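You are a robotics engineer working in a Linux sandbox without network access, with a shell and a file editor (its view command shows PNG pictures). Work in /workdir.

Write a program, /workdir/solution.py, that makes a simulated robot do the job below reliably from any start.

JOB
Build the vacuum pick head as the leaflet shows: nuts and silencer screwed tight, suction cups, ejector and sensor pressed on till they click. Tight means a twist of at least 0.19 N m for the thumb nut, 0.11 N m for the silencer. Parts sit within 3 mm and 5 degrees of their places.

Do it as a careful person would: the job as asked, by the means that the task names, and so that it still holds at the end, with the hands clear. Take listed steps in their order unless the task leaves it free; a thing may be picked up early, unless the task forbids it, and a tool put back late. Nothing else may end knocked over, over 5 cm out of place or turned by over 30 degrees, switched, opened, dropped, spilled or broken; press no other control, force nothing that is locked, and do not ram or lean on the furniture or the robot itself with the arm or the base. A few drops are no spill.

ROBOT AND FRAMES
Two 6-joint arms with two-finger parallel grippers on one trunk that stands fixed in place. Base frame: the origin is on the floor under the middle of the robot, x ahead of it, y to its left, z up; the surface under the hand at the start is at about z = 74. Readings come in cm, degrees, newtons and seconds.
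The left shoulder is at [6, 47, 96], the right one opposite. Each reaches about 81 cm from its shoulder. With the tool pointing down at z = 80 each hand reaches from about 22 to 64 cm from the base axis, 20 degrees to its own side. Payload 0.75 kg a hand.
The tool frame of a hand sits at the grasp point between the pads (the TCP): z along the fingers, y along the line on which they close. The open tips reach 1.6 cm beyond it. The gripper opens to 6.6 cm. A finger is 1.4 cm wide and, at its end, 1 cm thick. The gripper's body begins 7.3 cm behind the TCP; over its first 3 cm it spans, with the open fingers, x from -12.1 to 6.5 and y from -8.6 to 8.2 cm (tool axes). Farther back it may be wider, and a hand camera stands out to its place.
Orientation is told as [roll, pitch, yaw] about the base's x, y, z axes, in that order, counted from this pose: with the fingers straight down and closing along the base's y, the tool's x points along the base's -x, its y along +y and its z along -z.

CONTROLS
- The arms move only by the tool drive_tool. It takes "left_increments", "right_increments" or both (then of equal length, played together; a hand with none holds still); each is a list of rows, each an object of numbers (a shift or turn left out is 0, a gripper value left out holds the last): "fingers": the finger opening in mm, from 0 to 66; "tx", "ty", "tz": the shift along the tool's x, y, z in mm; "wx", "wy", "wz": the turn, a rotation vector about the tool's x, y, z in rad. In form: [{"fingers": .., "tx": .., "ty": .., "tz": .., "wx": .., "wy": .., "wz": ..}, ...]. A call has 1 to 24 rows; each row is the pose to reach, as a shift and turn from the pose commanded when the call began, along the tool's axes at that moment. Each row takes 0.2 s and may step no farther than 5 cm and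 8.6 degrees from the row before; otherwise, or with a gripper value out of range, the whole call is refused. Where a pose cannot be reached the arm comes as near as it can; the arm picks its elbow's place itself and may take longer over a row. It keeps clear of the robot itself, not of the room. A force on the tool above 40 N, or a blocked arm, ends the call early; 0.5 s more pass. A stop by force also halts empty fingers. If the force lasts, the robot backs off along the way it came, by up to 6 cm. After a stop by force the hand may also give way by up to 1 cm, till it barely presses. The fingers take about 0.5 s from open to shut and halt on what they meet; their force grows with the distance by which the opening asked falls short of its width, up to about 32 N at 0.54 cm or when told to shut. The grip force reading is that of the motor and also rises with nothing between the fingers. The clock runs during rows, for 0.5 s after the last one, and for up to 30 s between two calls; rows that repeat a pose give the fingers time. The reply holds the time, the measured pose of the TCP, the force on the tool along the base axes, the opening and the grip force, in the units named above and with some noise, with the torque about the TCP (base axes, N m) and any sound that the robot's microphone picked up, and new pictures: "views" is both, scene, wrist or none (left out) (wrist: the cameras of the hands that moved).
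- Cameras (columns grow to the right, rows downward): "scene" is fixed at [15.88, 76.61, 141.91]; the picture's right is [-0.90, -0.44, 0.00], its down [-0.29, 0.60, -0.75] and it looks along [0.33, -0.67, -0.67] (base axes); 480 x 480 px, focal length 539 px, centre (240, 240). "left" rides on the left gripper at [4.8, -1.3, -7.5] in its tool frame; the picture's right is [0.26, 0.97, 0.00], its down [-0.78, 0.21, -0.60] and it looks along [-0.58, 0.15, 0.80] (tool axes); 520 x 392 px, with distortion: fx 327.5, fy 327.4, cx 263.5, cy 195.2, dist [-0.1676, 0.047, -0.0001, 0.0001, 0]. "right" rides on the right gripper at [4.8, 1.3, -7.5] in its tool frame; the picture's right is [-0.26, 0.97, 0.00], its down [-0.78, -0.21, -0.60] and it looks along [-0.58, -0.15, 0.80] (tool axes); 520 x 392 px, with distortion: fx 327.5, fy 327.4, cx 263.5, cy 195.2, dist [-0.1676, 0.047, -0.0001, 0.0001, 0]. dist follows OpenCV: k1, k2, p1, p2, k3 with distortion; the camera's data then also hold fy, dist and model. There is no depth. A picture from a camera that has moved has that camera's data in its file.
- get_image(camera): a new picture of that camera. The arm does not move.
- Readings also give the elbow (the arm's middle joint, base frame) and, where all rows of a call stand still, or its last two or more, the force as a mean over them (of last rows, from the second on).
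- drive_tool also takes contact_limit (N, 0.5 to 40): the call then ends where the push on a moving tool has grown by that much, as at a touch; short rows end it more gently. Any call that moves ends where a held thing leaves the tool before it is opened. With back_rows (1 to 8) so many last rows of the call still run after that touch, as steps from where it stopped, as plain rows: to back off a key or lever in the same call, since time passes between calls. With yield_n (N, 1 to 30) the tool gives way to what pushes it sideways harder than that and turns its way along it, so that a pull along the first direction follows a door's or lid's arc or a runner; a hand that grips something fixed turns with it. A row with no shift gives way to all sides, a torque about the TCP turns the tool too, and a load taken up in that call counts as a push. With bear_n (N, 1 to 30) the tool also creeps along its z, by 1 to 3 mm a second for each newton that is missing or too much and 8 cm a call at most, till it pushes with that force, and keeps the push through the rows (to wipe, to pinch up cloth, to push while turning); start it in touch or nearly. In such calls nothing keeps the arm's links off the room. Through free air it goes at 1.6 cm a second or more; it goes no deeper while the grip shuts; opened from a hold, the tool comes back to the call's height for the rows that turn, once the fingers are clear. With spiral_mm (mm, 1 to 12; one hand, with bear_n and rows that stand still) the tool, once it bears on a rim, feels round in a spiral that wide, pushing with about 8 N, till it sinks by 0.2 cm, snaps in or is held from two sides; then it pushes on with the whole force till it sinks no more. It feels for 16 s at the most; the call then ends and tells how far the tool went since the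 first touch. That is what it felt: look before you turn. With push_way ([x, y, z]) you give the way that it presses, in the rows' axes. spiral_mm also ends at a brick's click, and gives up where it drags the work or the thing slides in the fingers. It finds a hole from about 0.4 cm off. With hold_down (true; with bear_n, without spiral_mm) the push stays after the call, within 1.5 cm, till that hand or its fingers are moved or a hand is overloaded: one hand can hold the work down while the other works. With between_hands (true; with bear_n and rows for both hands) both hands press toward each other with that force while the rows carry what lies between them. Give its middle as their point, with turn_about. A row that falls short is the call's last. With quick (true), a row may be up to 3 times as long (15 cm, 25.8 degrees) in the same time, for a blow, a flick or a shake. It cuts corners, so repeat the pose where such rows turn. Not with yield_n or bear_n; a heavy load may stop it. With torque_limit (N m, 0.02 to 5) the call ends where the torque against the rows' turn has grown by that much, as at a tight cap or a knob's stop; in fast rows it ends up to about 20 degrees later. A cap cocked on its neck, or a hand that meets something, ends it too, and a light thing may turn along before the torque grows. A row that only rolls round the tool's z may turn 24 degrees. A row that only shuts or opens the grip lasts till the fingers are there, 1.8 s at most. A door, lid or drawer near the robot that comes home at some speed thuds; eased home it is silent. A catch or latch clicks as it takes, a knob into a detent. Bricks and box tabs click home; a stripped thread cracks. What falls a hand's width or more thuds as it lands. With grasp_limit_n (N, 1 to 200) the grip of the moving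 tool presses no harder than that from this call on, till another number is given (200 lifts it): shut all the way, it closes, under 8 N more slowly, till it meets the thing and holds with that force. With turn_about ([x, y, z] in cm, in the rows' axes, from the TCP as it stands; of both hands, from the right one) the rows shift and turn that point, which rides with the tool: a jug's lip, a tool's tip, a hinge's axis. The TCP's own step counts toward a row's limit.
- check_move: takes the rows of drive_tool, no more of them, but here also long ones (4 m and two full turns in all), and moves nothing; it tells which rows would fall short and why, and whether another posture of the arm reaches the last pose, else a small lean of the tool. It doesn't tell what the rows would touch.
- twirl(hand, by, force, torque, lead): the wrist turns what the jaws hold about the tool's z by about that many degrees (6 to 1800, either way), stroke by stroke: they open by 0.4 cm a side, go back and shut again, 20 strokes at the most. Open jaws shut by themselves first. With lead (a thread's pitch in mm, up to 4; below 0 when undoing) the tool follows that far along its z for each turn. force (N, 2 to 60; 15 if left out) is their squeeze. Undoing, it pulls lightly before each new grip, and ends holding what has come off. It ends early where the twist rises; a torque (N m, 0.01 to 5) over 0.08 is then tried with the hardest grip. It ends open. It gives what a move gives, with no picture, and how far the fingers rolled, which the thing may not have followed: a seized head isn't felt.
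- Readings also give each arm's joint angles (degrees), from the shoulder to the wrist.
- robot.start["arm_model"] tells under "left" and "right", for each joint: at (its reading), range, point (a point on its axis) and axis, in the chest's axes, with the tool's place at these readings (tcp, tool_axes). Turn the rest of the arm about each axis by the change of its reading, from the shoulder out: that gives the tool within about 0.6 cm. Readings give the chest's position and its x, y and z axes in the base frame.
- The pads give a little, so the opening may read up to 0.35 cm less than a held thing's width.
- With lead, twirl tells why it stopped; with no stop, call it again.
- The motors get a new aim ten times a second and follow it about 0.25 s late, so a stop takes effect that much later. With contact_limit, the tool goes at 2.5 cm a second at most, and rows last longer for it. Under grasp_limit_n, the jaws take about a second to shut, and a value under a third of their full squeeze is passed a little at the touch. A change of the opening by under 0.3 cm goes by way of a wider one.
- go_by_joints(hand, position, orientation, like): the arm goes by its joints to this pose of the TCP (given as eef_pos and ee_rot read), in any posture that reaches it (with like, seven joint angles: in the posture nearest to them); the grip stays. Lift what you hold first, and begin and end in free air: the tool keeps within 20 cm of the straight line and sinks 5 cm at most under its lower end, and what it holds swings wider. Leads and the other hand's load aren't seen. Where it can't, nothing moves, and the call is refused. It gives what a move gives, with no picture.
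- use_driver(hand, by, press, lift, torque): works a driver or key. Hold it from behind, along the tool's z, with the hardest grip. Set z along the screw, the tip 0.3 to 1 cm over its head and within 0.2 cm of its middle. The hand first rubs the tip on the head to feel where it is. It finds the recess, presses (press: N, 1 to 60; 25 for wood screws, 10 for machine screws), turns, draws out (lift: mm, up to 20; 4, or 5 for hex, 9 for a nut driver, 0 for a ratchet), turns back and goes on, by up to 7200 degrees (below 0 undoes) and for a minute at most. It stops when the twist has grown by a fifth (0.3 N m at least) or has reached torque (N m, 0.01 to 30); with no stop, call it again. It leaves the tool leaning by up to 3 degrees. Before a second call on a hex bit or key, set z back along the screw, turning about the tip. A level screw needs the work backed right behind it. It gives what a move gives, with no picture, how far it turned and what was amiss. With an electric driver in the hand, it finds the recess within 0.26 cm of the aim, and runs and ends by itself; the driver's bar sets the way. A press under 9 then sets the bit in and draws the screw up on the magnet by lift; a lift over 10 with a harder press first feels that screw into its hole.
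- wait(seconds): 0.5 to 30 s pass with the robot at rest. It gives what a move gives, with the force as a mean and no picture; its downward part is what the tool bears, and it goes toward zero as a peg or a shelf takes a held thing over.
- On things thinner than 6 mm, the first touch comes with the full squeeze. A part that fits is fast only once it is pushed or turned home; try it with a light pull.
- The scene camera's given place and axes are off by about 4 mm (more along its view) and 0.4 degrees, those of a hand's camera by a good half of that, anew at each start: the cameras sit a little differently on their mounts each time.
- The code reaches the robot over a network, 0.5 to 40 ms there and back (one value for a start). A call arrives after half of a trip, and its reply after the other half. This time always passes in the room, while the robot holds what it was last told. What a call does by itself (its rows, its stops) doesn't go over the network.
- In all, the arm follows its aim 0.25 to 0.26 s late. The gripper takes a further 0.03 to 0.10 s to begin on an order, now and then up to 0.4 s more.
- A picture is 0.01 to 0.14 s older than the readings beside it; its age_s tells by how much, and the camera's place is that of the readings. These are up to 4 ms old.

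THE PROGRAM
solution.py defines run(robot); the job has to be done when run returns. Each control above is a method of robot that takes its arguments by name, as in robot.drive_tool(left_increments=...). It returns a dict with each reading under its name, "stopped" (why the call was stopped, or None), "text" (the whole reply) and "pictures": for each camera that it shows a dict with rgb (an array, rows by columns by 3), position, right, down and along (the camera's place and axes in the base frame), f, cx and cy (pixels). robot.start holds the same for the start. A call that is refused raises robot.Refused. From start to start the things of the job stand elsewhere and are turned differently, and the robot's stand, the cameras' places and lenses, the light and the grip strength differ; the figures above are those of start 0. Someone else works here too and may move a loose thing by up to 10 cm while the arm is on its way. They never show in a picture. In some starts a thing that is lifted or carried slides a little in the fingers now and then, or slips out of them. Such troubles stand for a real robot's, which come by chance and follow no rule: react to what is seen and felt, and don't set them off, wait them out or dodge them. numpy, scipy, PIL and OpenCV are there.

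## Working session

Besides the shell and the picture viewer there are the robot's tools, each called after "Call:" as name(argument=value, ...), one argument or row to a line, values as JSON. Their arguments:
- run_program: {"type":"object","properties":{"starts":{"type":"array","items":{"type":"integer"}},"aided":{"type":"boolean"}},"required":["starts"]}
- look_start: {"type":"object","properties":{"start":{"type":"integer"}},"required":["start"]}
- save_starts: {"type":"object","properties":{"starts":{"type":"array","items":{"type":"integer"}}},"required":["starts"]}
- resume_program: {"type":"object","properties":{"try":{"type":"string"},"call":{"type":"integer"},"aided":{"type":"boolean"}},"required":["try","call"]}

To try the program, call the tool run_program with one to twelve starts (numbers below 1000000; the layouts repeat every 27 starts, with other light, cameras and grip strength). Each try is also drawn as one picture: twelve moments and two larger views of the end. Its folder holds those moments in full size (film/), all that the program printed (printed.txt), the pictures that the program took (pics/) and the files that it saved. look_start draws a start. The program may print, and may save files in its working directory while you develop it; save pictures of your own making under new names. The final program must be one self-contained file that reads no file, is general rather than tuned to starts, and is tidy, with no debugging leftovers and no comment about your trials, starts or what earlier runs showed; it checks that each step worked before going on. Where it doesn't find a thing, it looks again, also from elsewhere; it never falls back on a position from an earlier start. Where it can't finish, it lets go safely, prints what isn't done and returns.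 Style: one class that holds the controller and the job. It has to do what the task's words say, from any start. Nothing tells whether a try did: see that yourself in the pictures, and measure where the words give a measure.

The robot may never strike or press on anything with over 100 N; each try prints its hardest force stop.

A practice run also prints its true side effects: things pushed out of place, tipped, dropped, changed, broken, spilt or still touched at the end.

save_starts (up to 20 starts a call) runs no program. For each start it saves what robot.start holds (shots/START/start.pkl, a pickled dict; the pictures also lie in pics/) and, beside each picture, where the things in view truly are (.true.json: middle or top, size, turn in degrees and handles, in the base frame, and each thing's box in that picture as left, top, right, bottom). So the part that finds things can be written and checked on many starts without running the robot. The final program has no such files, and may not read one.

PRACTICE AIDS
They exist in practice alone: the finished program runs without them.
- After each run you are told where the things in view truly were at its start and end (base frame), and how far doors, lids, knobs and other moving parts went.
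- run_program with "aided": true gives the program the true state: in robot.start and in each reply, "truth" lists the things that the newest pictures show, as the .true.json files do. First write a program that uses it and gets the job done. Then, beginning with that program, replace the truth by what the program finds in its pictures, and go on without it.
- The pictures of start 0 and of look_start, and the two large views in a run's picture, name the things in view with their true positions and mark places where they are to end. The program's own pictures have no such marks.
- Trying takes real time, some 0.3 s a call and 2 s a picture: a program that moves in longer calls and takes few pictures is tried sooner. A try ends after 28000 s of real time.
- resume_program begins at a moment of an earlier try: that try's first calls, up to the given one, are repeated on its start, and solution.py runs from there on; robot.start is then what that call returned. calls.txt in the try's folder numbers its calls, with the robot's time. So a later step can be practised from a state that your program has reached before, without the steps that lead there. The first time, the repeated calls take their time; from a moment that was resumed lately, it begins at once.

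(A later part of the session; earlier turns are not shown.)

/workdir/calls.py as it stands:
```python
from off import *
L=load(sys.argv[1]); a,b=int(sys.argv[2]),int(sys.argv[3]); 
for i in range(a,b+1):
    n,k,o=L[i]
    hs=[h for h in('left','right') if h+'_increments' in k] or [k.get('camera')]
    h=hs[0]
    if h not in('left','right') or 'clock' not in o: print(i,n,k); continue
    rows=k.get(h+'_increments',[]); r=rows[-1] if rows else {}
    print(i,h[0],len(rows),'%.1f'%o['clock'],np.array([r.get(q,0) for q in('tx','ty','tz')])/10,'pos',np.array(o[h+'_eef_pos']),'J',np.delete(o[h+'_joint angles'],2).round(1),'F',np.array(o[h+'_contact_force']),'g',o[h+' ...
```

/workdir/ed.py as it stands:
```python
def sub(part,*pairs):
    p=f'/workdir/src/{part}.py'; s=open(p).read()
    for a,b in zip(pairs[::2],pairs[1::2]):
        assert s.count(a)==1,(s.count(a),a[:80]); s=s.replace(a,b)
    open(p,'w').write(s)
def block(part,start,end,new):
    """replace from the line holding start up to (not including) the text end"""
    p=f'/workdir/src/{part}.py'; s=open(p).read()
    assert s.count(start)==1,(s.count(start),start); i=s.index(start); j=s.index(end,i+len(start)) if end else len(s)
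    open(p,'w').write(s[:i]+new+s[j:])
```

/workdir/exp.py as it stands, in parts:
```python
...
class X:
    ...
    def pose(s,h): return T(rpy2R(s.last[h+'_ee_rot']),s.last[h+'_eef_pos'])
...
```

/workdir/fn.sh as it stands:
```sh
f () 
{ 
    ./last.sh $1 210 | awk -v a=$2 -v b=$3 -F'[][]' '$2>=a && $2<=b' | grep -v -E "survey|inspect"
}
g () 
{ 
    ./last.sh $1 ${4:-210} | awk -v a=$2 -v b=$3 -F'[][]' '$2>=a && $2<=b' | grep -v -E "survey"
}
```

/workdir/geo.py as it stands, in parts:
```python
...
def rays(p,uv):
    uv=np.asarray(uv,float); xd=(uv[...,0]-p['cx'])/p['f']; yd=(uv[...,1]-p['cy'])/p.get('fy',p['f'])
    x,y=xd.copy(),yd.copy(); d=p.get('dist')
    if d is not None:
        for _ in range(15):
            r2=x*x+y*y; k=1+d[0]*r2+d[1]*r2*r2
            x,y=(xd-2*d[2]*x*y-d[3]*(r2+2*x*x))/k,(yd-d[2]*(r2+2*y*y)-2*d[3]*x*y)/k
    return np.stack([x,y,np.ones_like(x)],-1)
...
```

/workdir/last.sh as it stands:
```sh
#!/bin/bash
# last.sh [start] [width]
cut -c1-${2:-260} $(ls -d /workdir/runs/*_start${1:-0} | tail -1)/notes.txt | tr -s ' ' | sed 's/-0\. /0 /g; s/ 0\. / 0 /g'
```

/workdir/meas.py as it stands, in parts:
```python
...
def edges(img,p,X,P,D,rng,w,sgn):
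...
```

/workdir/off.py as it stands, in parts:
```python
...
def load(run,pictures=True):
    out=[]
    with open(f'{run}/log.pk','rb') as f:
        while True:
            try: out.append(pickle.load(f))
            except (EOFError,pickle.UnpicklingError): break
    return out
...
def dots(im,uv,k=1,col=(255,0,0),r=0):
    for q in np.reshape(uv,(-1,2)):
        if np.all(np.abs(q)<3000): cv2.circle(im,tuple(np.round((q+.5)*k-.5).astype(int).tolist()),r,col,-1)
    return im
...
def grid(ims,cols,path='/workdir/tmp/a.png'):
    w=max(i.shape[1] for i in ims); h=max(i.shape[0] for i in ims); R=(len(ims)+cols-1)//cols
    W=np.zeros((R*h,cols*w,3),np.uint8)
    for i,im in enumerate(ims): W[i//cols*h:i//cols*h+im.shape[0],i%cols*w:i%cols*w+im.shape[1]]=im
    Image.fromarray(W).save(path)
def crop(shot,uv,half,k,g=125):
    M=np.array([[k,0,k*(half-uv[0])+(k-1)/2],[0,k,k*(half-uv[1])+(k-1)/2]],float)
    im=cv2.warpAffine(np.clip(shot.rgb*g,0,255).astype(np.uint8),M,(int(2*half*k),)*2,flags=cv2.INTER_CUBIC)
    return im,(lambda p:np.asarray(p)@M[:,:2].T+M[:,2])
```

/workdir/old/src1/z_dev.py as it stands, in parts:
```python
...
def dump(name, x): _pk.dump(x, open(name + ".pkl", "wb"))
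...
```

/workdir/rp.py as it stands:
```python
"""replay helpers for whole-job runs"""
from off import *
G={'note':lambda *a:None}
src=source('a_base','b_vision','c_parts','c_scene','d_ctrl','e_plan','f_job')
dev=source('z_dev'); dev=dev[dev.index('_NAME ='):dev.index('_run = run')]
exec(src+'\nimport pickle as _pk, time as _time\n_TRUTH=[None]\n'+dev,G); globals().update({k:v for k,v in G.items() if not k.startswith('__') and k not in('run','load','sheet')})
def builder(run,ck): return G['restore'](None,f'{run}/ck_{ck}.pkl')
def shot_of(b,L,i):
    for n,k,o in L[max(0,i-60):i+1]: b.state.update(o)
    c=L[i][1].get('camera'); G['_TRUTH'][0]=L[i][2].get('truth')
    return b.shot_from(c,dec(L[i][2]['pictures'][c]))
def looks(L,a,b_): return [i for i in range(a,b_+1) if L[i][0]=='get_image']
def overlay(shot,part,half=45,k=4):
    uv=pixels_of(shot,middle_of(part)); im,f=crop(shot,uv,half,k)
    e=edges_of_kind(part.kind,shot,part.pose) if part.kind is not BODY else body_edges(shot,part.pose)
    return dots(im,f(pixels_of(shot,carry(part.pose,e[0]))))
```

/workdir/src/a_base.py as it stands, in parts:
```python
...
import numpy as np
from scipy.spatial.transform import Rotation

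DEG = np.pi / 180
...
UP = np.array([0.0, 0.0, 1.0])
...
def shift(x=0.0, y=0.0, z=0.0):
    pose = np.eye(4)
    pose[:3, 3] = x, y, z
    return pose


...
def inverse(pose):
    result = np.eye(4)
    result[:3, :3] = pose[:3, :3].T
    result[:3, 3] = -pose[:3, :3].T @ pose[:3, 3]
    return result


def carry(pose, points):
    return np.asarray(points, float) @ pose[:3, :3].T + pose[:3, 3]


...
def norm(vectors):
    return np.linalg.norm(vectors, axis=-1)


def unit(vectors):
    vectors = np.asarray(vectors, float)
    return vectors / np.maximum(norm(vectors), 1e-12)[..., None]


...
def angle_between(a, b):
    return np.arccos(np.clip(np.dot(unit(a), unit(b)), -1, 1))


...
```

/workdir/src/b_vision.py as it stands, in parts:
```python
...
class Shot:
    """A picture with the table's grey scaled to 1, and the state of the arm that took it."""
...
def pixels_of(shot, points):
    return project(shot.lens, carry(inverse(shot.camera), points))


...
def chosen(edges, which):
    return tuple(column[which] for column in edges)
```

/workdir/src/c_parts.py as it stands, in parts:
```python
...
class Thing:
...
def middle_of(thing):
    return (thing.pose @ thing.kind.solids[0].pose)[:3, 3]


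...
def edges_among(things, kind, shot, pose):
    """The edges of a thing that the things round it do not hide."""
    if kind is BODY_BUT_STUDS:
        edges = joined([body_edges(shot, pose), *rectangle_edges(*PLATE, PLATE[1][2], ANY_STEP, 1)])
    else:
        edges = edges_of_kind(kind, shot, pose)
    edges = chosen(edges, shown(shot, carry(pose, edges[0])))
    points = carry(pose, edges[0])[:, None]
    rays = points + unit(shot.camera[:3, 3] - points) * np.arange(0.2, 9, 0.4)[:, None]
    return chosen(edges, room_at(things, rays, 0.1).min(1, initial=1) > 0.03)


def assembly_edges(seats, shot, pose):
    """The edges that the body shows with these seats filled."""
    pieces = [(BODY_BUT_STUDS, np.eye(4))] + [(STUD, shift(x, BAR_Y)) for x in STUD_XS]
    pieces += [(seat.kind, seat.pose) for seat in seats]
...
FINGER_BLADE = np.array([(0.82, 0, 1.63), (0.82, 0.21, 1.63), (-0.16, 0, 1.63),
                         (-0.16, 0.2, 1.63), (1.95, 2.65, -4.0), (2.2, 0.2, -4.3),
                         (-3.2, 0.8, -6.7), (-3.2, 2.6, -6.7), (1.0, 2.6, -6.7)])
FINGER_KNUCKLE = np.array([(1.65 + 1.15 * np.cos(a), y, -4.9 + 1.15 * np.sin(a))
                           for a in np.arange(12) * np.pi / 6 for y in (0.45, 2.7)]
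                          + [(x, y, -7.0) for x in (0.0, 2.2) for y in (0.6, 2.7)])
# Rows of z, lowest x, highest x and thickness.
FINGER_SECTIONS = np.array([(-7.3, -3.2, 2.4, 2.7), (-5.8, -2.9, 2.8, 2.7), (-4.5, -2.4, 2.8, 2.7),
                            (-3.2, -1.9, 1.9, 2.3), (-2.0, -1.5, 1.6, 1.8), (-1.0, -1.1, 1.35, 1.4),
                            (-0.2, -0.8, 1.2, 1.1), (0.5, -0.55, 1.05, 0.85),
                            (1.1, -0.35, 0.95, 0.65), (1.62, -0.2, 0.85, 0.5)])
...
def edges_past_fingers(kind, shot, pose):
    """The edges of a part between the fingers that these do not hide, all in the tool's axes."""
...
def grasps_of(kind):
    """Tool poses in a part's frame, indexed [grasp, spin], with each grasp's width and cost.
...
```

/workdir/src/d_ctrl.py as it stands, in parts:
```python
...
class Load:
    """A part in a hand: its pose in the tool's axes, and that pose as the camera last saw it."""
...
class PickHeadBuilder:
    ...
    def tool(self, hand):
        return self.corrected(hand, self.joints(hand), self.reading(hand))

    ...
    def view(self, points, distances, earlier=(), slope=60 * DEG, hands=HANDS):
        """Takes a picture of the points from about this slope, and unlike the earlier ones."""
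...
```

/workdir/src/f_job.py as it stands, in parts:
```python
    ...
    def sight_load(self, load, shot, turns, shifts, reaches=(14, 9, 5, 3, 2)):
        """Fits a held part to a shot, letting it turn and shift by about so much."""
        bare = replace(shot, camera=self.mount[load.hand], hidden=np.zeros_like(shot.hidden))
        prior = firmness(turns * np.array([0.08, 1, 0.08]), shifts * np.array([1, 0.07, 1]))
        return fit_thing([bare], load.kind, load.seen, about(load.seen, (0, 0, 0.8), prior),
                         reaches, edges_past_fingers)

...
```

```bash
cd /workdir && . ./fn.sh; awk -F'[][]' '$2>=150 && $2<=262' runs/034_start202/notes.txt | grep -a -v -E "survey|  body|inspect" | cut -c1-230 | head -50
cat > t53.py <<'E'
from rp import *
import sys
run=sys.argv[1]; ck=sys.argv[2]; idx=list(map(int,sys.argv[3:]))
L=load(run); b=builder(run,ck)
ims=[]
for i in idx:
    while L[i][0]!='get_image': i-=1
    s=shot_of(b,L,i); im=view(s)[150:392,110:410]; im=cv2.resize(im,None,fx=1.5,fy=1.5,interpolation=cv2.INTER_CUBIC)
    cv2.putText(im,str(i),(5,20),0,.6,(255,0,0),2); ims.append(im)
grid(ims,3)
E
ls runs/034_start202/*.pkl | head -3
```

```text
[152]   sits stem [-0.02 -0.02  0.13] 0.99 103 true [-2.5  -2.79  4.  ] tilt 0 yaw 347
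[152] CK 1 clock 275.1 cpu 63
[156] FETCH stem left cost 2.2 lean 30/30 grip [-0.39  0.23  3.98] -> seat
[158]   sight stem [ 0.04 -0.01  0.03] 0.1 119 0.93
[161]   sight stem [ 0.   -0.03 -0.  ] 0.1 104 0.83
[161]   at grasp [ 0.02  0.   -0.01] true-est [-0.25  0.47  0.05] tilt 0/0
[162]   shut 1.09 1.2
[163]   held stem 0.87 46
[166]   load -0.0 [ 0.26  0.01 -0.38] 14 9 0.25 (14, 15) H [ 1.58 -0.    3.68] true-est [ 0.12  0.39 -1.67] tilt 2/0
[171]   peck stem [0.   0.02 0.53] 0.52 [ 0.05 -0.06  0.35]  TRUE [ 0.02 -0.03 -1.32] False
[178]   peck stem [ 0.1  -0.1   0.34] 0.31 [ 0.09 -0.21  0.29]  TRUE [-0.01 -0.04 -1.38] False
[185]   peck stem [-0.06 -0.07  0.33] 0.26 [-0.08  0.03  0.15]  TRUE [-0.03 -0.07 -1.52] False
[188]   load -0.01 [ 0.57  0.   -0.38] 29 4 0.45 (29, 26) H [ 1.58 -0.    3.68] true-est [ 0.12  0.41 -1.35] tilt 2/1
[188]   SLID to [2.11 0.01 3.34] True
[193] SETBACK the hand did not get to its place 
[195]   load -0.0 [ 0.   -0.01 -0.06] 23 21 0.36 (23, 22) H [2.11 0.01 3.34] true-est [ 0.22 -0.25 -1.38] tilt 5/1
[197]   load 0.0 [-0.1  -0.01  0.51] 21 16 0.31 (21, 21) H [2.11 0.01 3.34] true-est [ 0.45  0.25 -1.22] tilt 4/1
[204]   placed [ 0.15 -0.11  0.46] [34.4 10.  74. ]
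[237]   sits stem [0.   0.02 0.48] 0.13 14 true [-2.5  -2.79  4.  ] tilt 0 yaw 347
[239]   sits stem [-0.02  0.01  1.13] 0.23 56 true [-2.5  -2.79  4.  ] tilt 0 yaw 347
[241]   sits stem [-0.02  0.03  1.17] 0.2 73 true [-2.5  -2.79  4.  ] tilt 0 yaw 347
[246] FETCH stem left cost 2.4 lean 30/30 grip [-0.23 -0.39  3.98] -> seat
[248]   sight stem [ 0.06  0.04 -0.02] 0.1 119 0.95
[251]   sight stem [-0.04  0.03 -0.02] 0.1 106 0.85
[251]   at grasp [ 0.04 -0.09  0.01] true-est [-0.26  0.22  0.05] tilt 0/0
[252]   shut 1.1 1.2
[253]   held stem 0.86 44
[257]   load -0.0 [ 0.32 -0.02 -0.49] 28 13 0.52 (28, 29) H [1.56 0.   3.66] true-est [ 0.14  0.42 -0.81] tilt 1/0
[257]   SLID to [1.8  0.02 3.17] True
runs/034_start202/ck_0.pkl
runs/034_start202/ck_1.pkl
runs/034_start202/ck_2.pkl
```

```bash
cd /workdir && python3 t53.py runs/034_start202 1 163 166 188 253 257 195
```

```text
(no output)
```

View /workdir/tmp/a.png

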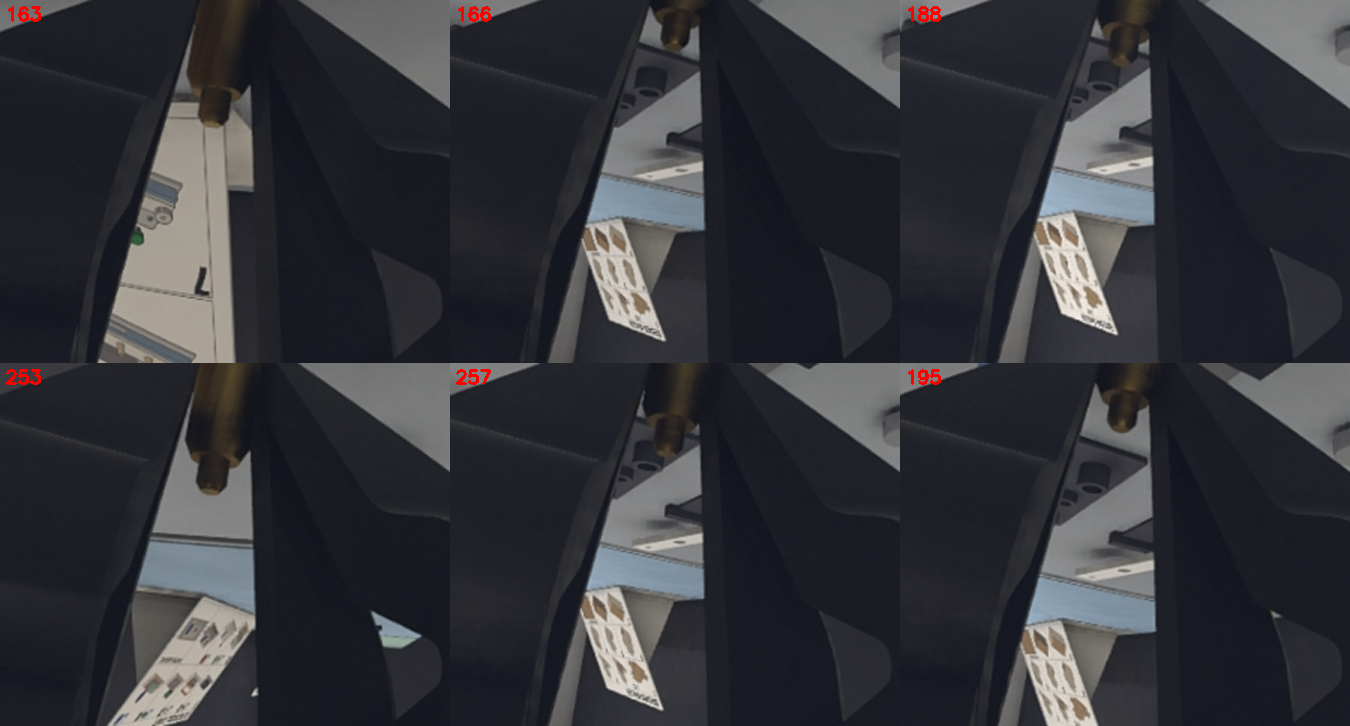

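```bash
cd /workdir && cat > t54.py <<'E'
"""collects (held picture, later pictures) sets from logged runs -> tmp/held.pkl"""
from rp import *
import re, pickle
KN={k.name:n for n,k in G['_KINDS'].items() if n not in('BODY_BUT_BAR','BODY_BUT_STUDS')}
out=[]
for run in sorted(glob.glob('runs/03[014]_start*')):
    txt=open(run+'/notes.txt',errors='ignore').read().splitlines()
    if not os.path.exists(run+'/ck_cal.pkl'): continue
    L=load(run); b=builder(run,'cal'); cur=None
    def true_in_tool(s,kind,H):
        T=b.tool(s.hand); m=middle_of(Thing(kind,T@H)); t=G['_true'](kind.name,m)
        return None if t is None else (carry(inverse(T),t['centre']),t['tilt'])
    for l in txt:
        m=re.search(r'(?:FETCH|SHIFT) (\w+) (\w+) cost \S+ lean (\d+)/(\d+) grip \[([^\]]*)\]',l)
        if m: head=m.groups(); cur=None; miss=None
        m=re.search(r'at grasp \[([^\]]*)\]',l)
        if m: miss=np.array(m[1].split(),float)
        m=re.search(r'^\[(\d+)\]   shut ',l)
        if m and miss is not None:
            i=int(m[1])+1
            if i>=len(L) or L[i][0]!='get_image': miss=None; continue
            kind=G[KN[head[0]]]; s=shot_of(b,L,i); h=s.hand
            cur=dict(run=run,i=i,kind=KN[head[0]],head=head,miss=miss,mount=b.mount[h],first=s,tool=b.tool(h),later=[],truth=G['_true'](kind.name,b.tool(h)[:3,3])); miss=None
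        if 'DROP' in l: cur=None
        m=re.search(r'^\[(\d+)\]   load .* H \[([^\]]*)\]',l)
        if m and cur is not None:
            i=int(m[1]); s=shot_of(b,L,i); kind=G[cur['kind']]; T=b.tool(s.hand)
            if not cur['later']:
                Ht=np.array(m[2].split(),float); flat=grasps_of(kind)[0].reshape(-1,4,4); grip=np.array(cur['head'][4].split(),float)
                cand=flat[(norm(flat[:,:3,3]-grip)<.02)&(abs(np.degrees(np.arccos(np.clip(-flat[:,2,2],-1,1)))-int(cur['head'][2]))<1)]
                if not len(cand) or cur['truth'] is None: cur=None; continue
                H=min((inverse(c) for c in cand),key=lambda H:norm(H[:3,3]-Ht)+.001*abs(angle_between((cur['tool']@H)[:3,2],UP)/DEG-cur['truth']['tilt'])); H=H.copy(); 
                if norm(H[:3,3]-Ht)>.6: cur=None; continue
                H[:3,3]=Ht; cur['H']=H; out.append(cur)
            cur['later'].append((i,s,T,G['_true'](kind.name,T[:3,3])))
    print(run,len(out),flush=True)
def small(s): return dict(s.__dict__,rgb=s.rgb.astype(np.float16),hidden=None)
for c in out:
    c['first']=small(c['first']); c['later']=[(i,small(s),T,t) for i,s,T,t in c['later']]
pickle.dump(out,open('tmp/held.pkl','wb'))
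E
time python3 t54.py | tail -3; ls -la tmp/held.pkl; free -g | head -2; grep -a -B3 -A3 "^\[797\]" runs/034_start202/notes.txt | cut -c1-250; python3 calls.py runs/034_start202 793 798 | cut -c1-220
```

```text
               total        used        free      shared  buff/cache   available
Mem:               3           0           3           0           0           3
[793]   at grasp [-0.06  0.01  0.  ] true-est [ 0.13  0.32 -0.08] tilt 0/0
[794]   shut 2.43 2.5
[795]   held nut 0.96 74
[797] STOP drive_tool stopped in row 9 (right hand): the held thing left the tool; the commanded pose is now the measured one
[797] SOUND ['heard: thud, thud']
[797] SETBACK the nut has slipped 
[822]   body [ 0.1  -0.02 -0.03] 1143 0.89
[822] second pass nut nut(62,54,0.7 t41 m0.41) nut(59,52,-0.1 m0.33) nut(55,52,0.8 t56 m0.28) nut(57,-32,-0.1 m0.26)
[822] survey lea(85,-11,0.0 m0.76) ste(51,21,-0.1 m0.87) fit(45,-37,-0.2 m0.96) str(58,-40,-0.1 m0.83) cup(36,27,0.0 m1.00) cup(39,36,0.0 m1.00) cup(63,4,0.2 m0.96) cup(62,21,-0.2 m0.94) sen(45,-51,-0.0 m0.81) eje(33,-27,0.6 t83 m0.77) sil(61,-11,-0.
793 get_image {'camera': 'right'}
794 r 2 1328.4 [0. 0. 0.] pos [32.56 -9.14 76.37] J [53.9 37.7 93.6  3.3 47.  -5.7] F [-1.5 -1.4  1.7] g 2.43  
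795 get_image {'camera': 'right'}
796 r 5 1330.1 [-1.15  0.21 -5.49] pos [32.49 -9.28 79.72] J [53.8 33.6 93.4  3.2 51.5 -5.7] F [ 0.1  0.3 -5.1] g 2.38  
797 r 9 1332.5 [  4.8  -12.29  -3.57] pos [ 40.84 -19.15  84.73] J [37.4 25.8 95.9  3.4 56.6 -4.3] F [-0.1  0.5 -2.7] g 0.0 stopped in row 9 (right hand): the held thing left the tool; 
798 r 13 1335.7 [ 31.63  -8.6  -20.74] pos [ 22.17 -47.12 103.93] J [ -5.1 -33.1 124.4   3.9  95.8  -4.8] F [6.7 0.9 2.8] g 6.54  Traceback (most recent call last):
  File "/workdir/t54.py", line 9, in <module>
    L=load(run); b=builder(run,'cal'); cur=None
  File "/workdir/off.py", line 11, in load
    with open(f'{run}/log.pk','rb') as f:
         ~~~~^^^^^^^^^^^^^^^^^^^^^^
FileNotFoundError: [Errno 2] No such file or directory: 'runs/030_start136/log.pk'

real	0m0.983s
user	0m0.885s
sys	0m0.093s
ls: cannot access 'tmp/held.pkl': No such file or directory
```

```bash
cd /workdir && ls -la runs/*/log.pk | awk '{print $5/1e6, $9}' | tr '\n' ' ' | cut -c1-1500; df -h /workdir | tail -1; sed -i "s#if not os.path.exists(run+'/ck_cal.pkl')#if not os.path.exists(run+'/log.pk')#" t54.py; time python3 t54.py | tail -3; ls -la tmp/held.pkl
```

```text
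11.6799 runs/007_start0/log.pk 11.5153 runs/007_start2/log.pk 1.08866 runs/008_start0/log.pk 10.3129 runs/009_start0/log.pk 9.59519 runs/009_start2/log.pk 4.12654 runs/010_start0/log.pk 3.10349 runs/011_start0/log.pk 0.288617 runs/012_start0/log.pk 0.266799 runs/013_start0/log.pk 1.68961 runs/014_start0/log.pk 8.26841 runs/015_start0/log.pk 3.21289 runs/016_start0/log.pk 3.43247 runs/017_start0/log.pk 4.90001 runs/018_start0/log.pk 1.76073 runs/019_start0/log.pk 7.92709 runs/020_start0/log.pk 7.88755 runs/021_start108/log.pk 7.80684 runs/021_start109/log.pk 8.24477 runs/021_start110/log.pk 8.06176 runs/021_start111/log.pk 8.87561 runs/021_start112/log.pk 7.9262 runs/021_start113/log.pk 7.7325 runs/021_start114/log.pk 7.48808 runs/021_start115/log.pk 9.43746 runs/021_start116/log.pk 8.42493 runs/022_start117/log.pk 8.70838 runs/022_start118/log.pk 8.3846 runs/022_start119/log.pk 8.15095 runs/022_start120/log.pk 7.91979 runs/022_start121/log.pk 7.98496 runs/022_start122/log.pk 7.85418 runs/022_start123/log.pk 8.91529 runs/022_start124/log.pk 7.82616 runs/022_start125/log.pk 7.76258 runs/023_start126/log.pk 7.9692 runs/023_start127/log.pk 8.04484 runs/023_start128/log.pk 7.71303 runs/023_start129/log.pk 7.88097 runs/023_start130/log.pk 8.35909 runs/023_start131/log.pk 7.77929 runs/023_start132/log.pk 0.828529 runs/023_start133/log.pk 8.07797 runs/023_start134/log.pk 38.2119 runs/024_start6/log.pk 2.53785 runs/025_start3/log.pk 3.79483 runs/026_start3/log.pk 32.8989 runs/027_star
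/dev/vda        252G  6.2G   76G   8% /
runs/034_start206 265
runs/034_start207 282
runs/034_start212 297
-rw-r--r-- 1 agent agent 771171272 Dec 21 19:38 tmp/held.pkl
real	0m43.795s
user	0m20.808s
sys	0m22.592s
```

```bash
cd /workdir && cat > t55.py <<'E'
from rp import *
import pickle
C=pickle.load(open('tmp/held.pkl','rb'))
b=object.__new__(PickHeadBuilder)
def shot(d): 
    s=Shot(**d); s.rgb=s.rgb.astype(np.float32); s.hidden=np.zeros(s.rgb.shape[:2],np.uint8); return s
def cases():
    for c in C:
        kind=G[c['kind']]; s=shot(c['first']); b.mount={s.hand:c['mount']}
        load=Load(s.hand,kind,2,c['H'],c['H']); yield c,kind,s,load
def tslide(c,T,t): return carry(inverse(T),t['centre'])-carry(inverse(c['tool']),c['truth']['centre'])
if __name__=='__main__':
    st={}
    for c,kind,s,load in cases():
        t0=time.time(); f=b.sight_load(load,s,2*DEG,.3); load.seen=f.pose; dt=time.time()-t0
        i,s2,T,t=c['later'][0]; s2=shot(s2)
        still=b.sight_load(load,s2,.01*DEG,.001,(2,))
        st.setdefault(kind.name,[]).append((f.share,f.count,still.share,still.count,still.count/max(f.count,1),norm((f.pose-c['H'])[:3,3]),angle_between(f.pose[:3,2],c['H'][:3,2])/DEG))
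        if still.share<.6 or still.count<.7*f.count or f.share<.7: print(c['run'][5:],c['i'],i,kind.name,'lean',c['head'][2],'first %.2f %d still %.2f %d'%(f.share,f.count,still.share,still.count),tslide(c,T,t),t['tilt'])
    for k,v in st.items(): print(k,len(v),np.percentile(v,10,axis=0),np.median(v,0),np.percentile(v,90,axis=0)[-2:])
    print(dt)
E
python3 t55.py
```

```text
030_start156 81 84 stem lean 8 first 0.68 23 still 0.95 20 [-0.04 -0.18  0.03] 0
030_start156 198 201 strip lean 0 first 0.65 90 still 0.63 87 [ 0.49 -0.27  0.05] 25
031_start162 180 183 stem lean 0 first 0.90 18 still 0.50 10 [ 0.05  0.17 -0.01] 1
031_start164 145 148 stem lean 0 first 0.50 10 still 0.60 12 [-0.13 -0.28  0.07] 0
031_start164 181 184 stem lean 0 first 0.69 18 still 0.88 22 [-0.21 -0.56  0.08] 0
031_start164 210 213 stem lean 0 first 0.65 13 still 0.70 14 [-0.05  0.04  0.1 ] 1
031_start164 723 727 silencer lean 52 first 0.95 104 still 0.41 45 [-0.49  0.59  0.08] 4
031_start164 747 750 silencer lean 0 first 0.88 101 still 0.38 43 [ 0.08 -0.02  0.28] 1
031_start165 78 81 stem lean 0 first 0.55 12 still 0.73 16 [-0.04 -0.12  0.1 ] 0
031_start165 141 144 stem lean 23 first 0.63 24 still 0.66 25 [-0.16 -0.17 -0.09] 1
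031_start166 147 150 stem lean 23 first 0.47 17 still 0.46 16 [-0.3  -0.05 -0.13] 0
031_start171 136 139 stem lean 0 first 0.60 12 still 0.55 11 [ 0.13 -0.16  0.1 ] 0
031_start171 421 424 nut lean 0 first 0.64 47 still 0.62 46 [-0.49  0.05  0.01] 163
031_start172 149 152 stem lean 0 first 0.67 18 still 0.63 17 [-0.23 -0.01 -0.03] 1
031_start184 140 143 stem lean 0 first 0.70 14 still 0.50 10 [ 0.12 -0.01  0.17] 1
031_start184 271 274 strip lean 0 first 0.62 73 still 0.64 75 [0.69 0.39 0.04] 151
031_start184 524 527 nut lean 0 first 0.63 47 still 0.51 38 [ 0.17  0.15 -0.01] 180
031_start187 117 120 stem lean 15 first 0.64 14 still 0.82 18 [-0.27 -0.22  0.13] 1
031_start187 217 220 stem lean 8 first 0.80 16 still 0.30 6 [-0.19 -0.06  0.09] 1
031_start187 302 306 stem lean 60 first 0.87 65 still 0.45 34 [-0.13 -0.31 -0.22] 3
031_start187 332 335 strip lean 0 first 0.55 69 still 0.54 68 [ 0.08  0.56 -0.02] 1
034_start162 107 110 stem lean 15 first 0.56 14 still 0.62 15 [-0.1  -0.06  0.03] 0
034_start165 78 81 stem lean 0 first 0.48 12 still 0.30 6 [-0.08 -0.03  0.07] 0
034_start165 141 144 stem lean 23 first 0.61 23 still 0.58 22 [-0.13 -0.12 -0.02] 1
034_start165 168 171 stem lean 15 first 0.73 22 still 0.59 22 [-0.26 -0.22 -0.06] 0
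034_start169 620 623 cup lean 38 first 1.00 62 still 0.58 36 [ 0.28 -0.24 -0.02] 1
034_start171 81 84 stem lean 0 first 0.70 19 still 0.54 14 [-0.34  0.21 -0.04] 0
034_start171 406 409 stem lean 95 first 0.54 70 still 0.47 60 [-0.31  0.02  0.  ] 100
034_start171 501 505 stem lean 52 first 0.85 34 still 0.55 22 [-0.78  1.02 -0.01] 1
034_start171 830 833 sensor lean 0 first 0.32 45 still 0.36 51 [ 0.37 -0.17  0.01] 1
034_start184 692 696 nut lean 45 first 0.67 55 still 1.00 83 [0.54 0.3  0.19] 1
034_start201 174 177 stem lean 23 first 0.98 45 still 0.67 31 [ 0.18 -0.15  0.07] 1
034_start201 275 278 strip lean 0 first 0.59 66 still 0.56 63 [-0.5   0.83 -0.  ] 32
034_start202 93 96 stem lean 8 first 0.66 23 still 0.76 19 [-0.06 -0.04 -0.01] 0
034_start202 163 166 stem lean 30 first 0.87 46 still 0.17 9 [ 0.82 -0.14  1.51] 2
034_start202 253 257 stem lean 30 first 0.86 44 still 0.25 13 [ 0.85 -0.08  0.56] 1
034_start202 401 405 stem lean 52 first 0.63 26 still 0.44 18 [ 0.21  0.45 -0.25] 3
034_start202 480 483 strip lean 0 first 1.00 109 still 0.20 22 [0.23 0.11 0.55] 1
034_start204 89 92 stem lean 0 first 0.60 12 still 0.65 13 [ 0.01 -0.02 -0.07] 0
034_start204 175 178 stem lean 0 first 0.90 18 still 0.55 11 [ 0.06  0.04 -0.12] 1
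034_start204 289 293 stem lean 30 first 0.70 14 still 0.40 8 [-0.   -0.66  0.  ] 0
034_start204 356 359 stem lean 0 first 0.80 16 still 0.50 10 [ 0.05 -0.13  0.  ] 1
034_start204 422 425 stem lean 0 first 0.65 13 still 0.35 7 [-0.13  0.1   0.04] 0
034_start204 488 491 stem lean 0 first 0.70 14 still 0.45 9 [-0.1   0.14  0.07] 0
034_start204 556 560 stem lean 0 first 0.65 13 still 0.10 2 [-0.03  0.22 -0.06] 0
034_start206 79 82 stem lean 0 first 0.65 13 still 0.60 12 [-0.19 -0.09  0.07] 1
034_start206 166 169 stem lean 23 first 0.64 21 still 0.49 17 [ 0.2   0.09 -0.09] 1
034_start206 789 792 sensor lean 0 first 0.22 31 still 0.20 29 [ 0.26 -0.66 -0.06] 1
034_start207 82 85 stem lean 0 first 0.67 16 still 0.60 15 [-0.07  0.01 -0.21] 0
034_start207 142 145 stem lean 0 first 0.61 14 still 0.68 15 [-0.17  0.19  0.15] 1
034_start212 142 145 stem lean 15 first 0.59 17 still 0.73 22 [ 0.38  0.21 -0.26] 1
stem 107 [ 0.62 14.    0.46 11.    0.64  0.03  0.42] [ 0.84 24.    0.78 22.    0.96  0.09  1.97] [0.36 3.75]
strip 23 [ 0.63 76.4   0.58 69.4   0.89  0.02  0.08] [  1.   109.     0.98 109.     0.99   0.05   0.21] [0.3  0.98]
nut 62 [ 0.84 63.2   0.9  64.3   0.95  0.03  0.39] [ 0.96 73.5   0.97 76.    1.    0.06  1.22] [0.11 1.78]
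silencer 22 [ 0.87 97.2   0.78 86.    0.87  0.03  0.17] [  0.92 104.5    0.96 109.5    1.03   0.07   0.29] [0.15 1.22]
ejector 15 [ 0.86 33.    0.81 34.4   0.91  0.06  0.62] [ 0.93 43.    0.95 44.    1.02  0.19  1.1 ] [0.32 6.43]
sensor 14 [ 0.45 53.1   0.46 54.9   0.9   0.04  0.07] [ 0.87 94.5   0.85 96.5   0.99  0.06  0.4 ] [0.3  5.72]
cup 54 [ 0.95 39.3   0.93 38.3   0.95  0.03  0.11] [ 1.   42.5   0.98 43.    1.    0.06  0.45] [0.12 1.33]
0.01827692985534668
```

```bash
cd /workdir && cat > t56.py <<'E'
from t55 import *
def track(load,shot,T,ways=(0,.5,1,1.5,2,-.5,-1)):
    down=unit(-T[2,:3]*(1,0,1))
    still=b.sight_load(load,shot,.01*DEG,.001,(2,))
    fits=[b.sight_load(replace(load,seen=shift(*w*down)@load.seen),shot,.1*DEG,.3,R) for w in ways]
    return still,fits,down
R=(14,9,5,3,2)
rows=[]
for c,kind,s,load in cases():
    f=b.sight_load(load,s,2*DEG,.3); load.seen=f.pose
    if f.share<.4: continue
    for j,(i,s2,T,t) in enumerate(c['later'][:2]):
        still,fits,down=track(load,shot(s2),T)
        rows.append((c['run'][5:],i,j,kind.name,c['head'][2],(f.share,f.count),(still.share,still.count),[(x.share,x.count,(x.pose-load.seen)[:3,3]@down,(x.pose-load.seen)[:3,3]@np.cross((0,1,0),down)) for x in fits],tslide(c,T,t)@down))
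pickle.dump(rows,open('tmp/rows.pkl','wb'))
for r in rows:
    best=max(r[7],key=lambda x:x[0]*x[1])
    if np.hypot(*best[2:])>.3 or abs(r[8])>.5: print(*r[:5],'first %.2f %d'%r[5],'still %.2f %d'%r[6],'near %.2f %d %.2f %.2f'%r[7][0],'best %.2f %d %.2f %.2f'%best,'true %.2f'%r[8])
print(len(rows))
E
time python3 t56.py
```

```text
031_start164 148 0 stem 0 first 0.50 10 still 0.60 12 near 0.50 10 0.30 0.07 best 0.80 16 1.52 -0.43 true 0.07
031_start164 213 0 stem 0 first 0.65 13 still 0.70 14 near 0.65 13 -0.06 0.02 best 0.75 15 0.39 -0.14 true 0.10
031_start164 235 1 stem 0 first 0.65 13 still 0.65 13 near 0.65 13 -0.11 0.05 best 0.95 19 -0.60 0.24 true 0.02
031_start164 727 0 silencer 52 first 0.95 104 still 0.41 45 near 0.92 101 -0.04 0.35 best 0.92 101 -0.04 0.35 true -0.33
031_start165 81 0 stem 0 first 0.55 12 still 0.73 16 near 0.75 15 -0.20 0.11 best 0.57 24 1.66 -0.53 true 0.10
031_start166 150 0 stem 23 first 0.47 17 still 0.46 16 near 0.44 16 0.04 -0.02 best 0.98 45 0.44 0.10 true -0.23
031_start166 239 0 stem 15 first 0.70 21 still 0.77 23 near 0.70 21 0.01 0.01 best 1.00 34 0.57 -0.10 true -0.26
031_start169 122 0 stem 23 first 0.86 36 still 0.88 37 near 0.90 38 -0.05 0.06 best 0.91 42 0.27 -0.17 true -0.06
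031_start171 81 0 stem 0 first 0.75 15 still 0.80 16 near 0.71 17 0.28 -0.08 best 0.85 17 0.58 -0.19 true -0.05
031_start171 139 0 stem 0 first 0.60 12 still 0.55 11 near 0.75 15 0.19 -0.02 best 0.81 25 1.48 -0.54 true 0.10
031_start172 125 0 stem 0 first 0.75 15 still 0.70 14 near 0.65 13 -0.15 0.06 best 0.78 18 1.03 -0.45 true 0.14
031_start172 152 0 stem 0 first 0.67 18 still 0.63 17 near 0.71 20 0.37 -0.16 best 0.81 25 0.51 -0.22 true -0.02
031_start184 78 0 stem 0 first 0.83 29 still 0.63 22 near 0.63 24 0.14 -0.03 best 0.62 25 0.42 -0.11 true 0.08
031_start184 527 0 nut 0 first 0.63 47 still 0.51 38 near 0.57 43 0.01 0.05 best 0.78 60 0.37 -0.07 true -0.01
031_start187 120 0 stem 15 first 0.64 14 still 0.82 18 near 0.82 18 -0.01 0.02 best 0.83 24 0.50 -0.04 true 0.06
031_start187 220 0 stem 8 first 0.80 16 still 0.30 6 near 0.96 24 0.49 -0.12 best 0.96 24 0.49 -0.12 true 0.06
031_start187 306 0 stem 60 first 0.87 65 still 0.45 34 near 0.67 49 -0.19 0.24 best 0.67 49 -0.19 0.24 true -0.23
031_start187 335 0 strip 0 first 0.55 69 still 0.54 68 near 0.98 109 -0.12 -0.39 best 0.98 109 -0.12 -0.39 true -0.02
031_start187 740 0 ejector 0 first 0.94 50 still 0.96 52 near 0.77 43 -0.28 0.20 best 0.82 46 -0.25 0.18 true -0.13
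034_start162 110 0 stem 15 first 0.56 14 still 0.62 15 near 0.38 14 -0.02 0.01 best 0.93 28 0.47 -0.04 true 0.00
034_start162 181 0 stem 0 first 0.85 17 still 0.95 19 near 0.75 15 0.25 -0.02 best 0.79 26 1.45 -0.52 true -0.05
034_start165 171 0 stem 15 first 0.73 22 still 0.59 22 near 0.62 23 -0.06 0.04 best 0.70 26 0.45 -0.11 true -0.12
034_start171 84 0 stem 0 first 0.70 19 still 0.54 14 near 0.63 17 0.07 -0.01 best 0.56 22 1.85 -0.67 true -0.04
034_start171 143 0 stem 0 first 0.70 14 still 0.65 13 near 0.80 16 0.45 -0.03 best 0.95 19 0.95 -0.20 true 0.03
034_start171 227 0 stem 23 first 0.85 17 still 0.75 15 near 0.75 15 -0.02 -0.01 best 0.85 17 0.49 -0.01 true -0.12
034_start171 409 0 stem 95 first 0.54 70 still 0.47 60 near 0.79 102 -0.73 0.31 best 0.79 102 -0.73 0.31 true 0.00
034_start171 505 0 stem 52 first 0.85 34 still 0.55 22 near 0.57 23 0.02 0.00 best 0.72 29 -0.03 -0.02 true 0.63
034_start172 126 0 stem 0 first 0.77 20 still 0.64 16 near 0.70 19 0.28 -0.12 best 0.70 19 0.28 -0.12 true -0.05
034_start172 157 0 stem 0 first 0.70 14 still 0.65 13 near 0.65 13 -0.09 0.03 best 0.70 14 0.30 -0.13 true 0.09
034_start184 115 0 stem 0 first 0.75 15 still 0.65 13 near 0.90 18 0.21 -0.00 best 0.95 19 0.34 -0.06 true 0.11
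034_start202 166 0 stem 30 first 0.87 46 still 0.17 9 near 0.25 14 -0.20 0.42 best 0.82 83 1.75 -0.08 true 1.72
034_start202 188 1 stem 30 first 0.87 46 still 0.08 4 near 0.45 29 -0.05 0.70 best 0.84 71 1.10 0.02 true 1.39
034_start202 257 0 stem 30 first 0.86 44 still 0.25 13 near 0.52 28 -0.27 0.52 best 0.84 58 0.75 0.01 true 0.91
034_start202 265 1 stem 30 first 0.86 44 still 0.24 12 near 0.30 17 -0.09 0.27 best 0.83 57 0.74 0.05 true 0.95
034_start202 483 0 strip 0 first 1.00 109 still 0.20 22 near 0.99 108 0.35 0.02 best 1.00 112 0.34 0.02 true 0.54
034_start204 178 0 stem 0 first 0.90 18 still 0.55 11 near 0.60 12 -0.09 0.01 best 0.60 15 1.70 -0.22 true -0.12
034_start204 186 1 stem 0 first 0.90 18 still 0.10 2 near 0.66 21 0.43 0.06 best 0.66 21 0.43 0.06 true -0.43
034_start204 359 0 stem 0 first 0.80 16 still 0.50 10 near 0.45 9 0.29 0.00 best 0.60 18 1.72 -0.29 true 0.00
034_start204 367 1 stem 0 first 0.80 16 still 0.50 10 near 0.70 16 0.18 0.12 best 0.73 16 0.59 0.01 true -0.30
034_start204 425 0 stem 0 first 0.65 13 still 0.35 7 near 0.40 8 -0.01 -0.01 best 0.55 17 1.38 -0.27 true 0.04
034_start204 433 1 stem 0 first 0.65 13 still 0.05 1 near 0.62 13 0.35 0.06 best 0.71 17 0.75 -0.05 true -0.16
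034_start204 491 0 stem 0 first 0.70 14 still 0.45 9 near 0.50 10 -0.15 0.09 best 0.46 16 1.64 -0.23 true 0.06
034_start204 499 1 stem 0 first 0.70 14 still 0.20 4 near 0.55 12 0.11 0.18 best 0.55 23 1.94 -0.29 true -0.20
034_start204 560 0 stem 0 first 0.65 13 still 0.10 2 near 0.70 21 0.96 -0.15 best 0.70 21 0.96 -0.15 true -0.06
034_start204 577 1 stem 0 first 0.65 13 still 0.65 13 near 0.60 12 -0.23 0.07 best 0.47 21 1.65 -0.29 true 0.00
034_start204 709 1 stem 8 first 0.97 37 still 0.31 12 near 0.36 15 -0.54 0.22 best 0.55 30 2.25 -0.08 true -1.14
034_start206 82 0 stem 0 first 0.65 13 still 0.60 12 near 0.60 12 -0.18 0.05 best 0.68 17 0.92 -0.25 true 0.07
034_start206 169 0 stem 23 first 0.64 21 still 0.49 17 near 0.59 20 -0.09 -0.02 best 0.93 37 0.40 -0.02 true -0.01
034_start206 171 1 stem 23 first 0.64 21 still 0.51 18 near 0.61 23 0.32 -0.08 best 0.93 37 0.44 -0.06 true 0.04
034_start206 614 0 sensor 45 first 0.77 72 still 0.69 64 near 0.84 79 -0.10 0.26 best 0.84 79 -0.10 0.26 true -0.75
034_start206 638 1 sensor 45 first 0.77 72 still 0.70 65 near 0.75 70 -0.07 0.22 best 0.75 70 -0.07 0.22 true -0.79
034_start207 145 0 stem 0 first 0.61 14 still 0.68 15 near 0.80 20 0.27 -0.13 best 0.93 25 0.60 -0.24 true 0.15
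034_start207 745 0 ejector 45 first 0.94 33 still 1.00 35 near 0.92 34 -0.20 -0.04 best 0.95 35 -0.21 -0.04 true 0.84
034_start212 145 0 stem 15 first 0.59 17 still 0.73 22 near 0.82 23 -0.02 0.00 best 0.94 31 0.34 0.04 true -0.15
312
real	0m58.213s
user	0m57.353s
sys	0m0.844s
```

```bash
cd /workdir && cat > t57.py <<'E'
from t55 import *
want={('031_start166',147),('034_start206',166),('034_start162',107),('031_start165',78),('034_start204',556),('034_start171',140)}
ims=[]
def ov(s,kind,P,label):
    bare=replace(s,camera=b.mount[s.hand]); uv=np.array([262,215 if P[0,3]>.8 else 205])
    im,f=crop(bare,uv,55,3,g=200); e=edges_past_fingers(kind,bare,P)
    dots(im,f(pixels_of(bare,carry(P,e[0]))),r=1); cv2.putText(im,label,(3,15),0,.45,(255,255,0),1); return im
for c,kind,s,load in cases():
    if (c['run'][5:],c['i']) not in want: continue
    f=b.sight_load(load,s,2*DEG,.3); down=unit(-c['tool'][2,:3]*(1,0,1))
    g=b.sight_load(replace(load,seen=shift(*.5*down)@load.seen),s,.1*DEG,.3)
    m=middle_of(Thing(kind,c['tool']@c['H'])); print(c['run'],c['i'],c['H'][:3,3],'true-est',c['truth']['centre']-m,f.share,g.share,(g.pose-c['H'])[:3,3]@down)
    ims+=[ov(s,kind,c['H'],c['run'][-3:]+' nominal'),ov(s,kind,g.pose,'deeper %.2f'%g.share)]
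grid(ims,4)
E
python3 t57.py
```

```text
runs/031_start165 78 [0.04 0.   3.63] true-est [-0.34  0.22  0.28] 0.5454545454545454 0.75 0.8464982678606054
runs/031_start166 147 [1.16 0.   3.8 ] true-est [-0.22 -0.55 -0.17] 0.4722222222222222 0.8913043478260869 0.03902656463992787
runs/034_start162 107 [ 0.76 -0.    3.5 ] true-est [-0.44  0.06 -0.06] 0.56 0.96875 0.11230219935219306
runs/034_start171 140 [-0.11  0.    3.74] true-est [ 0.44 -0.27  0.05] 0.7 0.75 0.515933949375338
runs/034_start204 556 [-0.17 -0.    3.65] true-est [-0.07 -0.06  0.06] 0.65 0.75 0.24007537281861746
runs/034_start206 166 [1.17 0.   3.88] true-est [-0.99 -0.03 -0.04] 0.6363636363636364 0.7674418604651163 -0.1638599575810869
```

View /workdir/tmp/a.png

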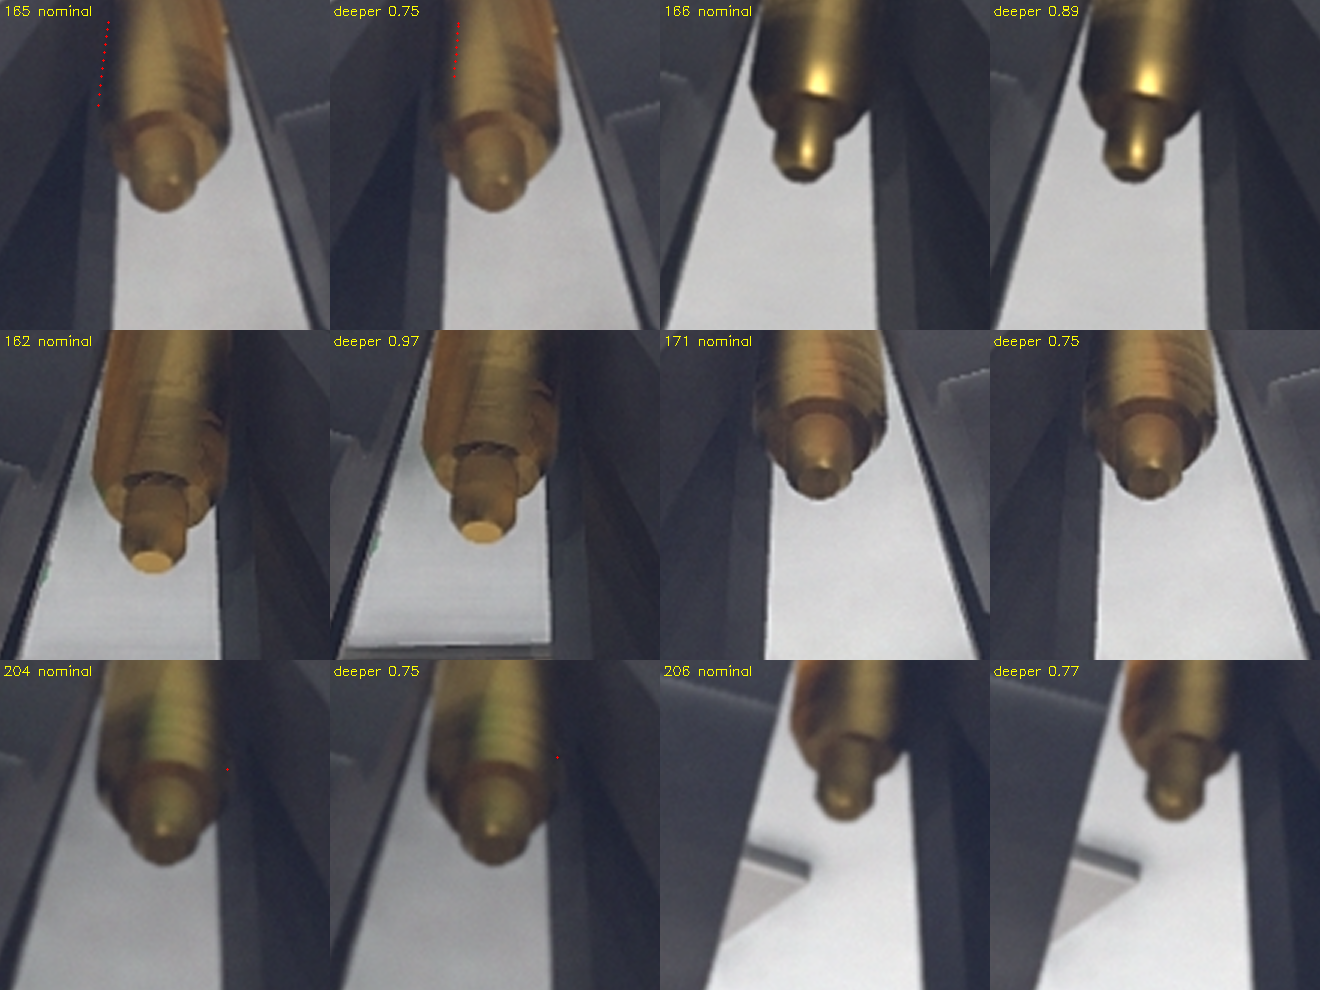

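```bash
cd /workdir && head -24 src/a_base.py && python3 - <<'E'
from ed import *
sub('c_parts','''    points = carry(pose, edges[0])
    x, y, z = np.linspace(points, shot.camera[:3, 3], 40)[1:30].T
    low, high, thick = (np.interp(z, FINGER_SECTIONS[:, 0], column)
                        for column in FINGER_SECTIONS.T[1:])
    depth = np.abs(y) - shot.gap / 2
    inside = (z < 1.7) & (x > low) & (x < high + 0.05) & (depth > -0.03) & (depth < thick)
    return chosen(edges, ~inside.any(1))
''','''    rays = np.linspace(carry(pose, edges[0]), shot.camera[:3, 3], 40)[1:30]
    rays[..., 1] = np.abs(rays[..., 1]) - shot.gap / 2
    inside = [(rays @ faces[:, :3].T + faces[:, 3]).max(-1) < 0.03 for faces in FINGER_FACES]
    return chosen(edges, ~np.any(inside, (0, 1)))
''')
sub('c_parts','''# Rows of z, lowest x''','''FINGER_FACES = [ConvexHull(piece).equations for piece in (FINGER_BLADE, FINGER_KNUCKLE)]
# Rows of z, lowest x''')
sub('a_base','from scipy.spatial.transform import Rotation','from scipy.spatial import ConvexHull\nfrom scipy.spatial.transform import Rotation')
E
python3 t57.py
```

```text
"""Builds the vacuum pick head with two soft arms, guided by their wrist cameras.

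Lengths are in cm and angles in radians. Poses are 4 x 4 matrices in the base frame; small
motions are 6-vectors (turn, shift).
"""
from contextlib import suppress
from dataclasses import dataclass, replace
from functools import lru_cache, partial
from itertools import product

import cv2
import numpy as np
from scipy.spatial.transform import Rotation

DEG = np.pi / 180
HANDS = ("left", "right")
SIDE = {"left": 1, "right": -1}
TABLE = 74.0
UP = np.array([0.0, 0.0, 1.0])
TOOL_DOWN = np.diag([-1.0, 1.0, -1.0, 1.0])


# ---------------------------------------------------------------------------- rigid motions

runs/031_start165 78 [0.04 0.   3.63] true-est [-0.34  0.22  0.28] 0.6382978723404256 0.5217391304347826 0.6654975895391275
runs/031_start166 147 [1.16 0.   3.8 ] true-est [-0.22 -0.55 -0.17] 0.7051282051282052 0.72 0.22704242012743017
runs/034_start162 107 [ 0.76 -0.    3.5 ] true-est [-0.44  0.06 -0.06] 0.7571428571428571 0.8860759493670886 0.006510228925553366
runs/034_start171 140 [-0.11  0.    3.74] true-est [ 0.44 -0.27  0.05] 0.7777777777777778 0.625 0.8555775862376854
runs/034_start204 556 [-0.17 -0.    3.65] true-est [-0.07 -0.06  0.06] 0.52 0.6086956521739131 0.5781171508979237
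runs/034_start206 166 [1.17 0.   3.88] true-est [-0.99 -0.03 -0.04] 0.5151515151515151 0.5915492957746479 0.5903342174034483
```

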